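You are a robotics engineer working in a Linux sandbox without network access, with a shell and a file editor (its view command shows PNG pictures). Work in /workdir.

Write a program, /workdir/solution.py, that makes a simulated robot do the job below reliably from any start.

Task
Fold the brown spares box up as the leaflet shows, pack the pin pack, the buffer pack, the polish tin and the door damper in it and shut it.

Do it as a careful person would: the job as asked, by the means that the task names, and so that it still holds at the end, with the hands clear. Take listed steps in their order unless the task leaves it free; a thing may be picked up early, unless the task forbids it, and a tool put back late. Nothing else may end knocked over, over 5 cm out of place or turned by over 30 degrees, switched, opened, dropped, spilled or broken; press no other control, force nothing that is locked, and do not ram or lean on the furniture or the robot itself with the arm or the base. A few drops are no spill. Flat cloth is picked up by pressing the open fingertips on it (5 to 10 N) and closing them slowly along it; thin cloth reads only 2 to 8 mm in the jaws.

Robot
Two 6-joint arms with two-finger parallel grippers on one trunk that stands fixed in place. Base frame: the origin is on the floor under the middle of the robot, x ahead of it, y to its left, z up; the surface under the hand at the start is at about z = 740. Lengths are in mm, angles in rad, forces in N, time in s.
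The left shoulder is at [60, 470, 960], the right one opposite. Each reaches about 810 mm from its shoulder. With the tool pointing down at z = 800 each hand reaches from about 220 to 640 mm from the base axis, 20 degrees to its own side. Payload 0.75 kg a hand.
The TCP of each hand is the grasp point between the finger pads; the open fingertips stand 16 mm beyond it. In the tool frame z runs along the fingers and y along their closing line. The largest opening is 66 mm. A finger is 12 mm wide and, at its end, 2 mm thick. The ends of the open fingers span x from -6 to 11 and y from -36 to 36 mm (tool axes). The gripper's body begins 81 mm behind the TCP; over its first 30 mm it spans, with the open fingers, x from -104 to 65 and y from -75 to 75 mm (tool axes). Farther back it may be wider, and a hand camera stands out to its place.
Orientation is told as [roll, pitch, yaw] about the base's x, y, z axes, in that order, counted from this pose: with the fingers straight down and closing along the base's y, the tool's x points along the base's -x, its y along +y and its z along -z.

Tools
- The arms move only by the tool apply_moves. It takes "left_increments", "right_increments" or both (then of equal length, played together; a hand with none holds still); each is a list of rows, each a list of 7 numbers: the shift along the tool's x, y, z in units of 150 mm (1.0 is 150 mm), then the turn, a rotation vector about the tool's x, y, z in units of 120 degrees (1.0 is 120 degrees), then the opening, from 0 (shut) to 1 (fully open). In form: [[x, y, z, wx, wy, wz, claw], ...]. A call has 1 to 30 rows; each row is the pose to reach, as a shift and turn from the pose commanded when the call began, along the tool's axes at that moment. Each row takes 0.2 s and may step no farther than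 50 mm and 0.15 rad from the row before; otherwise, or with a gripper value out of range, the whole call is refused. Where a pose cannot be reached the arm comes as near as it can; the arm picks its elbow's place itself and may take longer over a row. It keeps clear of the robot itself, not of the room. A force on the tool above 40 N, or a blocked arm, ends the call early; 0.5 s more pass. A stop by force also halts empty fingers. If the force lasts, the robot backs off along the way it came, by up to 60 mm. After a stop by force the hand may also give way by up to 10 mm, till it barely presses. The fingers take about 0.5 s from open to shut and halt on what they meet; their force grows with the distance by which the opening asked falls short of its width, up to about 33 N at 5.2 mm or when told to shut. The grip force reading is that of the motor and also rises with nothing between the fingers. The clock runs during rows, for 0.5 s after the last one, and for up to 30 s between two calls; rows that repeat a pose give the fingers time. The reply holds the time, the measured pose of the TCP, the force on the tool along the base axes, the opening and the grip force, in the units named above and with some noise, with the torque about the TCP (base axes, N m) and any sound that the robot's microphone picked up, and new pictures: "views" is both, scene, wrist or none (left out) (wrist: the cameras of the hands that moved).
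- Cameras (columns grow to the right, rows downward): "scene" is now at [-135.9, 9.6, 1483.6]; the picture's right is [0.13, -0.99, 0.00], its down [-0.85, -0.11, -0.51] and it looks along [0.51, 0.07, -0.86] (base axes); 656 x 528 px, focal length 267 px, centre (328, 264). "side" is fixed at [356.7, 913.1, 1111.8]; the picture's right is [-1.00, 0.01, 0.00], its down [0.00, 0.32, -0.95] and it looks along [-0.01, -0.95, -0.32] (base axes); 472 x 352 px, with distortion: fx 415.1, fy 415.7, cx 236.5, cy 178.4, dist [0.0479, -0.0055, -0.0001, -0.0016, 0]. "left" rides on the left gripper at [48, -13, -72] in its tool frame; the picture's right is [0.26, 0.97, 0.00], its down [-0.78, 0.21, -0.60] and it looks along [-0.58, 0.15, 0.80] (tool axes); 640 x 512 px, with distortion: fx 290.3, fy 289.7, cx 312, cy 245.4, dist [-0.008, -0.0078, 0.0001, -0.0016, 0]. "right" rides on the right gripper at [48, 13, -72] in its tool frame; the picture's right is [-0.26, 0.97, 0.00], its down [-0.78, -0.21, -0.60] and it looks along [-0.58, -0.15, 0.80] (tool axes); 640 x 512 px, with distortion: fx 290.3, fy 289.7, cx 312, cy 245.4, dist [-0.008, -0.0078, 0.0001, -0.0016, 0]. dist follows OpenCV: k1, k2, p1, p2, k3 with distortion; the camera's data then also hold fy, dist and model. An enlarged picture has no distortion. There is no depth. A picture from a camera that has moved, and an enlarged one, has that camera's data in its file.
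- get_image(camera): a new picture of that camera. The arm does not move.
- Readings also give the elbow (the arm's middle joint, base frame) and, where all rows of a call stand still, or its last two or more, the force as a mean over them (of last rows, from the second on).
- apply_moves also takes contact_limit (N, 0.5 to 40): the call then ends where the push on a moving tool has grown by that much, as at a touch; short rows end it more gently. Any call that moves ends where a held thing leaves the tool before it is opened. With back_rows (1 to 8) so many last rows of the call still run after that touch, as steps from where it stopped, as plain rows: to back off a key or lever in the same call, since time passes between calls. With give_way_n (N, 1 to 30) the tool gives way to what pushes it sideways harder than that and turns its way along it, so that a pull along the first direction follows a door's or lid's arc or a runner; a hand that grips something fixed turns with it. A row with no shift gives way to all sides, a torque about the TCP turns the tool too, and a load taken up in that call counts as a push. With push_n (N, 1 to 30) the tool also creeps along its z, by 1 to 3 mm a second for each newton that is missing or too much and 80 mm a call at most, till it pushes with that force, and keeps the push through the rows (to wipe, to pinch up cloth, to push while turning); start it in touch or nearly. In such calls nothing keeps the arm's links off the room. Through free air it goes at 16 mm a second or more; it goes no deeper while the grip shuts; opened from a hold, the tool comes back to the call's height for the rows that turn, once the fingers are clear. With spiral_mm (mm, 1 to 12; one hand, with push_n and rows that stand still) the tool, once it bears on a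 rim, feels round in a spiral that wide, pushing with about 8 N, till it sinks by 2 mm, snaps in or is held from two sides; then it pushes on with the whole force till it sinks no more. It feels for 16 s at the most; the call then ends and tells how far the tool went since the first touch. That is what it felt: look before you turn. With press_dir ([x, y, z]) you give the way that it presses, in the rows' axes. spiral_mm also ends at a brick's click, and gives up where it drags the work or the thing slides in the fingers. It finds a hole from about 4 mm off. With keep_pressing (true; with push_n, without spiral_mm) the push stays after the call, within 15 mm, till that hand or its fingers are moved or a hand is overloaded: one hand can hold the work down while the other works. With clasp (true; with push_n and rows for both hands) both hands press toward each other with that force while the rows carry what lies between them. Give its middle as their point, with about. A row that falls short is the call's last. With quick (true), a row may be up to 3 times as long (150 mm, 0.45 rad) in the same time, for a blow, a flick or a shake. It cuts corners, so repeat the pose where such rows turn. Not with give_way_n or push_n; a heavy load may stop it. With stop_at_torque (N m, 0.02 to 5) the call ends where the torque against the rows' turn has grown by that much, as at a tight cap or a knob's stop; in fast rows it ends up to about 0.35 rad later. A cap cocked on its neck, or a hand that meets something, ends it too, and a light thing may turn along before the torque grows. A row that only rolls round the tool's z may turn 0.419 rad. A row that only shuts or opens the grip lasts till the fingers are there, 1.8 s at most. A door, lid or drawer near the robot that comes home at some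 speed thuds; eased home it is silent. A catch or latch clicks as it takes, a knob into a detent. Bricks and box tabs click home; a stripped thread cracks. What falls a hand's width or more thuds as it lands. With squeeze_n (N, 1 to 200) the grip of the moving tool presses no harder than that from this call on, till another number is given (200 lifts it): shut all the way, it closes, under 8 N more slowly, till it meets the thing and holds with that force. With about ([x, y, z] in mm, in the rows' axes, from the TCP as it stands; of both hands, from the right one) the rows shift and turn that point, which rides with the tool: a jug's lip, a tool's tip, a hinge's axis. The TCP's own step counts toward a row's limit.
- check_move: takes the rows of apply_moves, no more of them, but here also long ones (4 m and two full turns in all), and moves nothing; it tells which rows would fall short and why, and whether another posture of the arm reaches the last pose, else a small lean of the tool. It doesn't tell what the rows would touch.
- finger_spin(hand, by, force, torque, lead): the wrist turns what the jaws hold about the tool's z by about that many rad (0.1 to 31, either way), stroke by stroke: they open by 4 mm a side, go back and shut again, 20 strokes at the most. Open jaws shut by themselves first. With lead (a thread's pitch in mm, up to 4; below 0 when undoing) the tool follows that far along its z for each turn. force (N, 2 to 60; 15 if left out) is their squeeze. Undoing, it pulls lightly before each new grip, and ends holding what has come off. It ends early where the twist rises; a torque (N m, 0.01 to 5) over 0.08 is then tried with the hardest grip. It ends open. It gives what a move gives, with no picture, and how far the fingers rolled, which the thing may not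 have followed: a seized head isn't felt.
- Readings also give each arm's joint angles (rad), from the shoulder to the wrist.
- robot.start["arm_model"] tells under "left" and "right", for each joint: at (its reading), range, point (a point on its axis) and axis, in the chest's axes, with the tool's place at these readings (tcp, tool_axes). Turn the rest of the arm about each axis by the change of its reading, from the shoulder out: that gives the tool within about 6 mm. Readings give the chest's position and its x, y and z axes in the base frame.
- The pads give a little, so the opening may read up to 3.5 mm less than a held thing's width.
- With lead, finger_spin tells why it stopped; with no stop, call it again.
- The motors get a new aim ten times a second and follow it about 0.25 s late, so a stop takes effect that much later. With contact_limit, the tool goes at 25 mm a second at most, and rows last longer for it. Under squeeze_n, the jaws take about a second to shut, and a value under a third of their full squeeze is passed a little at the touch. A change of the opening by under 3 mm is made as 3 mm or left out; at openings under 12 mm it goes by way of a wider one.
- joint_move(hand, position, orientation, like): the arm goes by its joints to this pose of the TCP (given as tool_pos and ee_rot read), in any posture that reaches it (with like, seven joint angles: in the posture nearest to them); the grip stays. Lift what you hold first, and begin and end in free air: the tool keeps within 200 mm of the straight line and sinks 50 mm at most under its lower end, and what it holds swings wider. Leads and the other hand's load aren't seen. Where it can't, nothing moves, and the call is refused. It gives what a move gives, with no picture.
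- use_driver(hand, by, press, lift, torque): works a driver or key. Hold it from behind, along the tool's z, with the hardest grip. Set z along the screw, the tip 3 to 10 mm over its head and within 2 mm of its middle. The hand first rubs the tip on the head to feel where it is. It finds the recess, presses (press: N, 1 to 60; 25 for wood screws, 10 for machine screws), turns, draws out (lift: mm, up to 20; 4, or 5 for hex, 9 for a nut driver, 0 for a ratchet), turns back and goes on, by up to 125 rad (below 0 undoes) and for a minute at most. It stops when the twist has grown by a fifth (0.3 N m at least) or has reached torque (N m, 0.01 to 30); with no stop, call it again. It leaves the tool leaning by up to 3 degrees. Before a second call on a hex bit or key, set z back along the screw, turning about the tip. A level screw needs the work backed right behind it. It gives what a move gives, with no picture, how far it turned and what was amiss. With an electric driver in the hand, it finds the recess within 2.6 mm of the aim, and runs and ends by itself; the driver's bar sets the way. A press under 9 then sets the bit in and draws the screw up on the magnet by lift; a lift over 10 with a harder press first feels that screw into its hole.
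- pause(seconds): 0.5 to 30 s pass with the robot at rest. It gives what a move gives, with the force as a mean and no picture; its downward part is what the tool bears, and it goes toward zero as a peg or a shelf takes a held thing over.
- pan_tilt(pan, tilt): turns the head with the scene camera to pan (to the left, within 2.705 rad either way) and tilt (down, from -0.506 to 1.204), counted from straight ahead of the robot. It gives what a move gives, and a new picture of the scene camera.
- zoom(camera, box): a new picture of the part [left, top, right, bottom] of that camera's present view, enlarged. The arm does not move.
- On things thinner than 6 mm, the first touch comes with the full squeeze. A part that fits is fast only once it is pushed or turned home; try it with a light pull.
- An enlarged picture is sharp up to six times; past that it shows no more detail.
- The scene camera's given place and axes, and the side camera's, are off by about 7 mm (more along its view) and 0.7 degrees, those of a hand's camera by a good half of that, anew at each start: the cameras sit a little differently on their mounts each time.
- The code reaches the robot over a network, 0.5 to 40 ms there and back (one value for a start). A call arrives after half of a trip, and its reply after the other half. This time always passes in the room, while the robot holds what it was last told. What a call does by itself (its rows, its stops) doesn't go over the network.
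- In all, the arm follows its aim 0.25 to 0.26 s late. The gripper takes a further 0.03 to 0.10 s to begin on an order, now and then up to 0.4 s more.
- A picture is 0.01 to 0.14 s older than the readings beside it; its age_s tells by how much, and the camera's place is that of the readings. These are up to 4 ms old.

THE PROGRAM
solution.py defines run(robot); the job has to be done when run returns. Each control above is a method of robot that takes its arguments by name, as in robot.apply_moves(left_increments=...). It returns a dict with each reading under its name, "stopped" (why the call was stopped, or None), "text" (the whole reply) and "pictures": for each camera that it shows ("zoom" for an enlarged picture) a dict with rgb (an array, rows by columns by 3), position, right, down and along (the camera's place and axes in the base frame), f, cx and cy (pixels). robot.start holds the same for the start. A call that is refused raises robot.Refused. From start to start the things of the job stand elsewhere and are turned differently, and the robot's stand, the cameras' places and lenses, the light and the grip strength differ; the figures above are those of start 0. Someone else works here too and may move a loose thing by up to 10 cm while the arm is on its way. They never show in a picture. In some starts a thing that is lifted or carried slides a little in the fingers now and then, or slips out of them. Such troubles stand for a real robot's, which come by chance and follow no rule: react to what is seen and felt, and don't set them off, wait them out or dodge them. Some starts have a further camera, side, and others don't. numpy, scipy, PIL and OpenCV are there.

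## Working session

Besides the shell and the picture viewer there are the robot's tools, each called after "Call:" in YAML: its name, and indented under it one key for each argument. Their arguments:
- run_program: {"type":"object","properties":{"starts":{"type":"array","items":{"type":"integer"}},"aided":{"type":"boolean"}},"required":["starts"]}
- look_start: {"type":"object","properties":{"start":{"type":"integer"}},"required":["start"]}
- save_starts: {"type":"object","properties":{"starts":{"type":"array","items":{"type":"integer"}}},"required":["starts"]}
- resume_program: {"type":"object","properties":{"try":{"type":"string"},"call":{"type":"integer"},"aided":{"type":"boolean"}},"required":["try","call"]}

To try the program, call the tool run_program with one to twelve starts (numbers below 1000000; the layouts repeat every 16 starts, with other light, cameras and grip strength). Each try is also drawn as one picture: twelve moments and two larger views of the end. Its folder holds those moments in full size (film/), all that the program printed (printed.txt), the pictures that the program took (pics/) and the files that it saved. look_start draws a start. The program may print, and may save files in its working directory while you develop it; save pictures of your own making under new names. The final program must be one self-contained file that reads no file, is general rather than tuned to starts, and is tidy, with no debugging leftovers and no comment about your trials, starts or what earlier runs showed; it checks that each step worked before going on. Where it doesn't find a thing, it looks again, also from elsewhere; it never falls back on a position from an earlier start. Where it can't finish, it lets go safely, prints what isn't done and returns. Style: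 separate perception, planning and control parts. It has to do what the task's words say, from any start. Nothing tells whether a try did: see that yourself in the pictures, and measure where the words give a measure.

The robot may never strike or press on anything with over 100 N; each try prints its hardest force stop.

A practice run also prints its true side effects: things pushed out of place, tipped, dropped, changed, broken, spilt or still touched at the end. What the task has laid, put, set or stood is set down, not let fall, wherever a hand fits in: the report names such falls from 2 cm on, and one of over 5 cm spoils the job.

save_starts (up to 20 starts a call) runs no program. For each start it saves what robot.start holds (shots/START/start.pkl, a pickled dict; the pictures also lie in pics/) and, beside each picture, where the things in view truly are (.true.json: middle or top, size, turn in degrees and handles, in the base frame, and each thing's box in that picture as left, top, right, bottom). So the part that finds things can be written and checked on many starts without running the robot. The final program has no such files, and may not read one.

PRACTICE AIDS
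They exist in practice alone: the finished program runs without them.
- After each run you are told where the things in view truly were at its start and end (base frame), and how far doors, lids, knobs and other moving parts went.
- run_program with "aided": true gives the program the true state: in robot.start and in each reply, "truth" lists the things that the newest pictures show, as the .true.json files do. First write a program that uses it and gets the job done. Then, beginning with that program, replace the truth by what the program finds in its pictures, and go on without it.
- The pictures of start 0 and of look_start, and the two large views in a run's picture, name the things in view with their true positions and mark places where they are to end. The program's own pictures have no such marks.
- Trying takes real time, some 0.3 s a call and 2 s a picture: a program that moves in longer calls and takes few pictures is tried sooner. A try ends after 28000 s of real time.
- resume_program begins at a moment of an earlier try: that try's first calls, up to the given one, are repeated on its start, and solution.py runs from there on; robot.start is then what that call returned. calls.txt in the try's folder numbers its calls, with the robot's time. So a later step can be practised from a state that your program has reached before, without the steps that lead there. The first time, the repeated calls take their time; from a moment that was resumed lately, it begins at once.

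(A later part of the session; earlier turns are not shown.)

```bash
        self.persist(lambda: self.angle("flap") > 38, self.fold_flap, lying | {"flap": 120})
        for side in ("far", "near"):
            name = side + " wing"
            self.persist(lambda: self.angle(name) > 90, lambda: self.fold_wing(side), lying | {name: 135})

    def hold_lid(self, u, v, toward, least):
        """Presses the lid flat on the table with the left hand."""
        box, arm = self.box, self.left
        point, start = box.at(u, v, CARD / 2), box.on("lid", u, v, 25)
        toward = level(point - arm.shoulder) if toward is None else toward
        R = stance(arm, [point, start + Z * 30], toward, least, toward)
        self.travel({arm: Aim(vec(*start[:2], max(start[2] + 20, TABLE + 110)), R, 0)})
        self.sight.confirm(box)
        self.hands.move({arm: [Aim(start)]})
        self.hands.settle(arm, within=2)
        way = [box.folded({name: self.angle(name) * share for name in ("back wall", "lid")}).on("lid", u, v)
               for share in (1, 0.8, 0.6, 0.4, 0.2)]
        self.hands.move({arm: [*(Aim(p) for p in way if p[2] > point[2] + 9), Aim(point + Z * 9)]}, step=8)
        self.touch_down({arm: point}, 18)
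        self.box = box.folded({"back wall": 0, "lid": 0})

    def fold_flap(self):
        """The flap is creased less than the rest: its spring against the front wall keeps the lid shut."""
        box = self.bring("far wing")
        self.hold_lid(45, 200, None, 27)
        self.crease("flap", Section(box.at(-45, 285.4), box.V, Y), 42.6, 102, 0, leans=(8, 20))

    def fold_wing(self, side):
        box, s = self.bring(side + " wing"), SIGN[side]
        self.hold_lid(-42 * s, 202, *((-Y, 32) if side == "near" else (None, 27)))
        self.crease(side + " wing", Section(box.at(92.3 * s, 225), box.U * s, X), 42.7, 168, 6)

    def is_shut(self):
        return self.angle("back wall") > 82 and self.angle("back wall") + self.angle("lid") > 175

    def shut(self):
        self.persist(self.is_shut, self.shut_lid, {"back wall": 92, "lid": 100})

    def shut_lid(self):
        box, holder = self.bring("lid"), self.left
        self.press(holder, box.at(0, -79, 54), stance(holder, [box.at(0, -79, 54)], box.V, 35, -box.V), 15)
        cut = Section(box.at(0, 81.6, CARD / 2), box.V, Y)
        if self.angle("back wall") < 30:
            self.raise_lid(cut)
        self.close_lid(cut)
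        self.box = box.folded({"back wall": 89, "lid": 92, "flap": 86, "near back ear": 90, "far back ear": 90})

    def raise_lid(self, cut):
        """Lifts the lid a little by its flap, so that a finger gets under it, and swings it up."""
        hands, arm, length = self.hands, self.right, 203.8
        self.travel({arm: cut.aim(length + 30, 110, 15, 50, finger=0)})
        hands.move({arm: [cut.aim(length + 7, 30, 15, 50, finger=0)]})
        hands.settle(arm, within=2)
        hands.move({arm: [Aim(w=0)]}, rest=4, squeeze_n=FULL_GRIP)
        if arm.width < 0.8:
            raise Trouble("the fingers missed the flap")
        hands.move({arm: [cut.aim(length - 1, 56, 6, 0), cut.aim(length - 13, 86, -3, 0)]}, step=8)
        hands.move({arm: [Aim(w=50)]}, rest=2)
        hands.move({arm: [cut.aim(length - 13, 130, 5, finger=0), cut.aim(length + 35, 90, 25),
                          cut.aim(length + 30, 8, 40)]})
        self.swing_up(cut, length, 158, 102, rest=8)

    def close_lid(self, cut):
        """The right hand pushes the lid over while the left one tucks the flap in behind the front wall."""
        hands, box, arm, helper = self.hands, self.box, self.right, self.left

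        def on_lid(back, lid, along, lean, off=1.5):
            return Aim(box.folded({"back wall": back, "lid": lid}).on("lid", 0, 132.6 + along, -off), cut.axes(lean), 0)

        def on_flap(lid, flap, along):
            return Aim(box.folded({"back wall": 91, "lid": lid - 1, "flap": flap}).on("flap", 0, 285.4 + along, -3.3))

        self.travel({arm: on_lid(20, 0, 190, 45, 3.5)})
        hands.move({arm: [on_lid(30, 5, 130, 45, 15)]})
        hands.move({arm: [on_lid(back, 10, along, 45, 3.5) for back, along in ((45, 110), (70, 75), (90, 70))]}, step=10)
        hands.move({arm: [on_lid(90, 30, 80, 42), on_lid(90, 50, 90, 40)]}, step=6, rest=1)
        hands.relax(helper)
        hands.move({helper: [Aim(box.at(0, -110, 70)), Aim(box.at(0, -110, 115))]}, step=12)
        hands.move({arm: [on_lid(90, 61, 90, 38)]}, step=6)
        hands.settle(helper)
        hands.move({helper: [on_flap(60, flap, 32) for flap in (45, 65, 85, 103)]}, step=5, rest=1)
        tuck = ((66, 106, 30), (73, 104, 27), (79, 98, 19))
        hands.move({arm: [on_lid(90, lid + 1, 90, 37) for lid, _, _ in tuck],
                    helper: [on_flap(*stage) for stage in tuck]}, step=4, rest=1)
        hands.move({helper: [Aim(box.at(0, -95, 66))]}, step=8)
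        hands.move({arm: [on_lid(90, 86, 90, 36), on_lid(90, 91, 90, 35, 0)._replace(F=-3 * Z)]}, step=4, rest=2)
        hands.wait(8)
        hands.relax(arm)
        hands.move({arm: [Aim(arm.aim.p + Z * 20)]}, step=4)
        hands.wait(5)


def run(robot):
    job = Job(robot)
    steps = job.steps()
    for number, (_, step) in enumerate(steps):
        try:
            step()
        except (Trouble, robot.Refused) as trouble:
            print(f"Stopped: {trouble}. Not done: {', '.join(name for name, _ in steps[number:])}.")
            try:
                job.withdraw()
            except (Trouble, robot.Refused):
                print("The hands could not be taken clear.")
            return
    print("The box is folded, packed and shut.")
E
cat > dev/tail.py <<'E'


# ================= debug tail
import os, pickle, sys, time as _time, traceback
np.set_printoptions(precision=1, suppress=True, linewidth=200)
class Spy:
    def __init__(s, robot):
        s._r = robot; s.n = 0; s.start = robot.start; s.Refused = robot.Refused; s.truth = {}; s.fresh = {}; s.last = robot.start; s.note(robot.start)
    def note(s, r):
        if r.get('truth') and r.get('pictures'):
            s.fresh = {t['name'].replace('brown spares box ', '').replace('right', 'near').replace('left', 'far').replace('lid wing', 'wing').replace('lid flap', 'flap'): t for t in r['truth']}
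            s.truth.update(s.fresh)
    def __getattr__(s, k):
        f = getattr(s._r, k)
        def call(**a):
            r = f(**a); s.n += 1; s.last = r; s.note(r)
            for line in r['text'].splitlines():
                if any(w in line for w in ('heard', 'short by', 'stopped')): print('   #%d' % s.n, line[:170])
            return r
        return call
SHORT = {n: ''.join(w[0] for w in n.split()) if ' ' in n else n[:2] for n in PANELS}
SHORT.update({'near wing': 'nwg', 'far wing': 'fwg', 'front wall': 'FW', 'back wall': 'BW', 'wall top': 'top', 'inner wall': 'IW'})
def _state(spy, box):
    t = spy.truth.get('brown spares box'); out = '(%d,%d,%.0f)' % (*box.p[:2], box.yaw % 360)
    if t: out += ' err(%d,%d,%.0f%s)' % (*(box.p[:2] - t['centre'][:2]), wrap(box.yaw - t['yaw']), ' TILT%d' % t['tilt'] if t['tilt'] > 1 else '')
    for n, a in box.angles.items():
        g = spy.fresh.get(n, {}).get('now')
        if 'tab' not in n and (abs(a) > 4 or abs(g or 0) > 4) and not (n in LOCKED and a == LOCKED[n] and abs(a - (g or a)) < 8):
            out += ' %s %.0f' % (SHORT[n], a) + ('' if g is None or abs(g - a) < 2.5 else '/%.0f' % g)
    return out
def _wrap(cls, name, after=None, before=None):
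    f = getattr(cls, name)
    def g(self, *a, **k):
        if before: before(self, *a, **k)
        try: r = f(self, *a, **k)
        except Trouble as e:
            if not getattr(e, 'told', 0):
                e.told = 1; fr = [x for x in traceback.extract_tb(e.__traceback__) if x.name not in ('g', 'play', 'move')]
                print('   #%d TROUBLE' % SPY.n, str(e)[:110], '@', ' '.join('%s:%d' % (x.name, x.lineno) for x in fr))
            raise
        if after: after(self, r, *a, **k)
        return r
    setattr(cls, name, g)
def _follow(self, r, box, changed=None):
    if changed: print('   #%d see' % SPY.n, _state(SPY, r))
    if self.place: pickle.dump((SPY.last['pictures']['zoom'], self.place, box, changed, SPY.fresh), open('follow%04d.pkl' % SPY.n, 'wb'))
_wrap(Sight, 'follow', _follow)
STATE = '/workdir/state'
def _key(r): return '%.1f_%s' % (r['time'], '_'.join('%.3f' % x for x in r['left_joint angles'][:2] + r['right_joint angles'][:2]))
def _save(job, step):
    os.makedirs(STATE, exist_ok=True)
    pickle.dump(dict(n=SPY.n, step=step, arms=[(a.errors, a.sent, a.claw, tuple(a.aim)) for a in job.hands.both], clicks=job.hands.clicks, over={k: v for k, v in job.sight.overview.__dict__.items()}, place=job.sight.place,
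        box=(job.box.p, job.box.R, job.box.angles), room=job.room.__dict__, things={n: (t.p, t.yaw) for n, t in job.things.items()}, locked=job.locked), open(f'{STATE}/{_key(SPY.last)}.pkl', 'wb'))
def _load(job):
    d = pickle.load(open(f'{STATE}/{_key(SPY.start)}.pkl', 'rb')); SPY.n = d['n']
    for a, (e, s, c, aim) in zip(job.hands.both, d['arms']): a.errors, a.sent, a.claw, a.aim = e, s, c, Aim(*aim)
    job.hands.clicks = d['clicks']; job.hands.adrift = False; job.sight.overview = Picture.__new__(Picture); job.sight.overview.__dict__ = d['over']; job.sight.place = d['place']
    job.box = Box(*d['box']); job.room = Room.__new__(Room); job.room.__dict__ = d['room']; job.things = {n: Thing(KINDS[n], *t) for n, t in d['things'].items()}; job.locked = d['locked']
    return d['step']
def _follow(self, r, box, changed=None):
    if changed: print('   #%d see' % SPY.n, _state(SPY, r))
    if self.place: pickle.dump((SPY.last['pictures']['zoom'], self.place, (box.p, box.R, box.angles), changed, SPY.fresh), open('follow%04d.pkl' % SPY.n, 'wb'))
exec(open('/workdir/dev/opts.py').read()) if os.path.exists('/workdir/dev/opts.py') and False else None
def _trace(names):
    f = Hands.move
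    def g(self, paths, *a, **k):
        f(self, paths, *a, **k); fr = sys._getframe(1)
        if fr.f_code.co_name in names and JOB.box:
            JOB.sight.zoom([JOB.box.at(u, v, 30) for u in (-150, 150) for v in (-150, 250)]); t = SPY.truth['brown spares box']
            print('      #%d %s:%d' % (SPY.n, fr.f_code.co_name[:9], fr.f_lineno), *['%s %.0f' % (SHORT[n], SPY.fresh[n]['now']) for n in TRACE_PANELS if n in SPY.fresh], '|', *['%s(%d %d %d) F(%d %d %d) w%.0f' % (a.name[0], *JOB.box.local(a.pose()[0]), *(JOB.box.R.T @ a.force), a.width) for a in paths], '|', *np.int32(t['centre'][:2]), int(t['yaw']))
    Hands.move = g
for _n in ('take_bearings', 'fold_side', 'fold_ear', 'roll_front_wall', 'raise_back_wall', 'pack_one', 'fold_flap', 'fold_wing', 'shut_lid', 'drag', 'tow', 'set_aside', 'withdraw'):
    _wrap(Job, _n)
_wrap(Job, 'drag', before=lambda s, g: print('   #%d drag (%d,%d,%.0f)->(%d,%d)' % (SPY.n, *s.box.p[:2], s.box.yaw % 360, *g.p[:2])))
_wrap(Job, 'tow', before=lambda s, g: print('   #%d tow (%d,%d,%.0f)->(%d,%d)' % (SPY.n, *s.box.p[:2], s.box.yaw % 360, *g.p[:2])))
_wrap(Job, 'carry', before=lambda s, arm, name, take, lay, place, height: print('   #%d carry %s %s (%d,%d)->(%d,%d) tilt %.0f roll %.0f' % (SPY.n, arm.name[0], name, *s.things[name].p[:2], *place.p[:2], np.degrees(np.arccos(-take[2, 2])), np.degrees(np.arcsin(take[2, 1])))))
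def run(robot):
    global SPY, JOB
    SPY = Spy(robot); JOB = job = Job(SPY); first = _load(job) if robot.start['time'] > 0 else 0
    if TRACE: _trace(TRACE)
    for k, (name, step) in list(enumerate(job.steps()))[first:LAST + 1]:
        if k and 'left_joint angles' in SPY.last: _save(job, k)
        print('STEP', k, name, 'call', SPY.n, 't %.0f' % SPY.last['time'])
        try: step()
        except (Trouble, robot.Refused) as e:
            print('FAILED', k, e); job.withdraw(); break
        if k == 0: print('   edge', job.room.edge, 'depth', [int(job.room.depth(y)) for y in (150, 0, -150, -300)], _state(SPY, job.box))
        job.hands.wait(0.5)
    else:
        if LAST < 7: _save(job, LAST + 1)
        print('END call', SPY.n, 't %.0f' % SPY.last['time'])
E
python3 - <<'E'
s=open('/workdir/dev/tail.py').read()
i=s.index("def _follow(self, r, box, changed=None):"); j=s.index("_wrap(Sight, 'follow', _follow)")
k=s.rindex("def _follow(self, r, box, changed=None):"); l=s.index("exec(open('/workdir/dev/opts.py')"); m=s.index("def _trace(")
s=s[:i]+s[k:l]+s[j:k]+s[m:]
open('/workdir/dev/tail.py','w').write(s)
E
cat > dev/build.sh <<'E'
#!/bin/bash
# build.sh final | build.sh LAST [trace function names] [trace panel names,comma separated]
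cd /workdir; cat src/[a-e]_*.py > solution.py
if [ "$1" != final ]; then cat dev/tail.py >> solution.py; echo "LAST=${1:-7}; TRACE='$2'.split(); TRACE_PANELS=[n for n in '$3'.split(',') if n]" >> solution.py; fi
python3 -c "import ast;ast.parse(open('solution.py').read())" && wc -l solution.py
E
chmod +x dev/build.sh; dev/build.sh 1; python3 --version
cat > dev/dry.py <<'E'
"""Kinematic dry run of the whole job on the 16 layouts, without the simulator."""
import sys,pickle,json,glob,time
src=''.join(open(f).read() for f in sorted(glob.glob('/workdir/src/[a-e]_*.py'))); exec(compile(src,'solution.py','exec'))
import traceback
class Rb:
    Refused=KeyError
def layout(s):
    T={}
    for f in glob.glob(f'/workdir/shots/{s}/pics/*.true.json'):
        d=json.load(open(f)); d=d if isinstance(d,list) else d.get('things',d)
        for t in d: T[t['name']]=t
    return T
def room_of(s):
    import os
    f=f'/workdir/runs/045_start{s}/'
    if os.path.exists(f):
        d=pickle.load(open(f+'data.pkl','rb')); l,r,place,p,yaw=pickle.load(open(f+'cal.pkl','rb')); return Room(Picture(d['table'],place),FLAT.placed(*p[:2],yaw))
    r=room_of(3); r.standing[:]=False; r.to_standing[:]=999; return r
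def dry(s):
    rb=Rb(); rb.start=pickle.load(open(f'/workdir/shots/{s}/start.pkl','rb')); job=Job(rb); T=layout(s); b=T['brown spares box']; H=job.hands; log=[]; calls=[0]
    job.box=FLAT.placed(*b['centre'][:2],b['yaw']); job.room=room_of(s); job.things={n:Thing(KINDS[n],vec(*T[n]['centre'][:2],TABLE),T[n]['yaw']) for n in KINDS}
    def play(scripts,rest=0,**o):
        calls[0]+=1; fr=sys._getframe(2); fr=fr.f_back if fr.f_code.co_name in('travel','rise') else fr; at='%s:%d'%(fr.f_code.co_name,fr.f_lineno)
        for a,rows in scripts.items():
            for q,w in rows:
                p,R=a.chain.pose(q); hull=p+HAND@R.T
                if (q<a.chain.limits[0]+.03).any() or (q>a.chain.limits[1]-.03).any(): log.append('LIMIT %s %s'%(a.name[0],at))
                if ((hull[:,0]<170)&(hull[:,2]<835)).any(): log.append('PLATE %s %s'%(a.name[0],at))
                if job.room.to_standing[PLAN.index(hull-np.outer(hull[:,2]-TABLE,X/4))][hull[:,2]<1000].min(initial=9)<1: log.append('LEAFLET %s %s'%(a.name[0],at))
            a.sent,a.claw=rows[-1]; a.q=a.joints(a.aim.p,a.aim.R,a.sent); a.width=a.claw if a.claw else held[0]; a.force=-a.aim.F
    held=[5]
    H.play=play; H.settle=lambda *a,**k:0; H.wait=lambda s:0; H.resync=lambda:0
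    def bear(arm,force,tries=0): arm.aim=arm.aim._replace(F=-force*Z); H.clicks+=1
    H.bear=bear
    job.sight.confirm=lambda b:0; job.find=lambda wanted=():0; job.sight.from_hand=lambda a:0
    globals()['find_things']=lambda p,r:job.things
    def follow(box,changed=None):
        for n in changed or ():
            if n in ('back wall','lid') and len(changed)>2: continue
            if not job.locked or n not in LOCKED: box=box.folded({n:{'flap':55,'back wall':max(30,box.angles['back wall']),'lid':max(12,box.angles['lid'])}.get(n,100 if 'wing' in n else 84)})
        return box
    job.sight.follow=follow
    def spy(name,after):
        f=getattr(job,name)
        def g(*a,**k):
            if name=='carry': held[0]=job.things[a[1]].kind.width; src=job.things[a[1]].p
            try: f(*a,**k)
            except Trouble as e: log.append('TROUBLE %s %s'%(e,[x.name+str(x.lineno) for x in traceback.extract_tb(e.__traceback__)][1:4])); raise
            finally: held[0]=5
            after(*a,**k)
        setattr(job,name,g)
    def dragged(goal):
        st,sp=plan_drag(H.both,job.room,job.box,goal); job.box=st; log.append('drag%d(%d,%d)'%(len(sp),*st.p[:2]))
    def towed(goal):
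        old=job.box; job.things={n:t._replace(p=goal.at(*old.local(t.p))) if job.packed(n) else t for n,t in job.things.items()}; job.box=goal; log.append('tow(%d,%d)'%tuple(goal.p[:2]))
    spy('drag',dragged); spy('tow',towed)
    spy('carry',lambda arm,n,take,lay,place,height: log.append('%s:%s%s t%.0f r%.0f'%(arm.name[0],n[:3],'(%d,%d)'%tuple(place.p[:2]) if height<60 else '',np.degrees(np.arccos(-take[2,2])),abs(np.degrees(np.arcsin(take[2,1]))))))
    for n in ('fold_side','fold_ear','roll_front_wall','raise_back_wall','fold_flap','fold_wing','shut_lid','set_aside'): spy(n,lambda *a:0)
    job.withdraw()
    try:
        for name,step in job.steps()[1:]: step()
    except Trouble as e: log.append('FAILED '+name+str(e))
    print(s,calls,'; '.join(dict.fromkeys(log)),flush=True)
for s in map(int,sys.argv[1:]): dry(s)
E
time python3 dev/dry.py 11 8 12
```

```text
1785 solution.py
Python 3.13.15
11 [325] drag2(350,-65); drag2(402,-65); LIMIT l fold_ear:1474; tow(365,40); l:pol t6 r0; l:pin t0 r0; l:buf t0 r0; l:doo t0 r0; tow(385,125); tow(385,45)
8 [387] l:pin(374,216) t0 r0; drag2(391,-134); drag2(352,-65); l:doo(554,216) t6 r0; drag2(456,-65); LIMIT l catch_edge:1382; l:buf(450,272) t0 r0; drag2(388,-65); LIMIT l fold_ear:1474; r:pol t36 r0; tow(365,40); l:pin t0 r0; l:buf t0 r0; l:doo t0 r0; tow(385,125); tow(444,125); LIMIT l touch_down:1188; LIMIT l ease_off:1387; LIMIT l crease:1421; LIMIT l crease:1429; LIMIT l crease:1433; LIMIT l relax:853; tow(385,45)
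12 [374] l:pin(406,216) t0 r0; l:doo(302,248) t0 r0; drag2(330,-77); drag2(334,-65); drag2(402,-65); drag2(355,-65); tow(365,40); l:pol t6 r0; l:pin t0 r0; l:buf t25 r5; l:doo t0 r0; tow(347,125); PLATE l catch_edge:1382; tow(385,125); tow(385,45)
real	0m21.360s
user	0m21.077s
sys	0m0.194s
```

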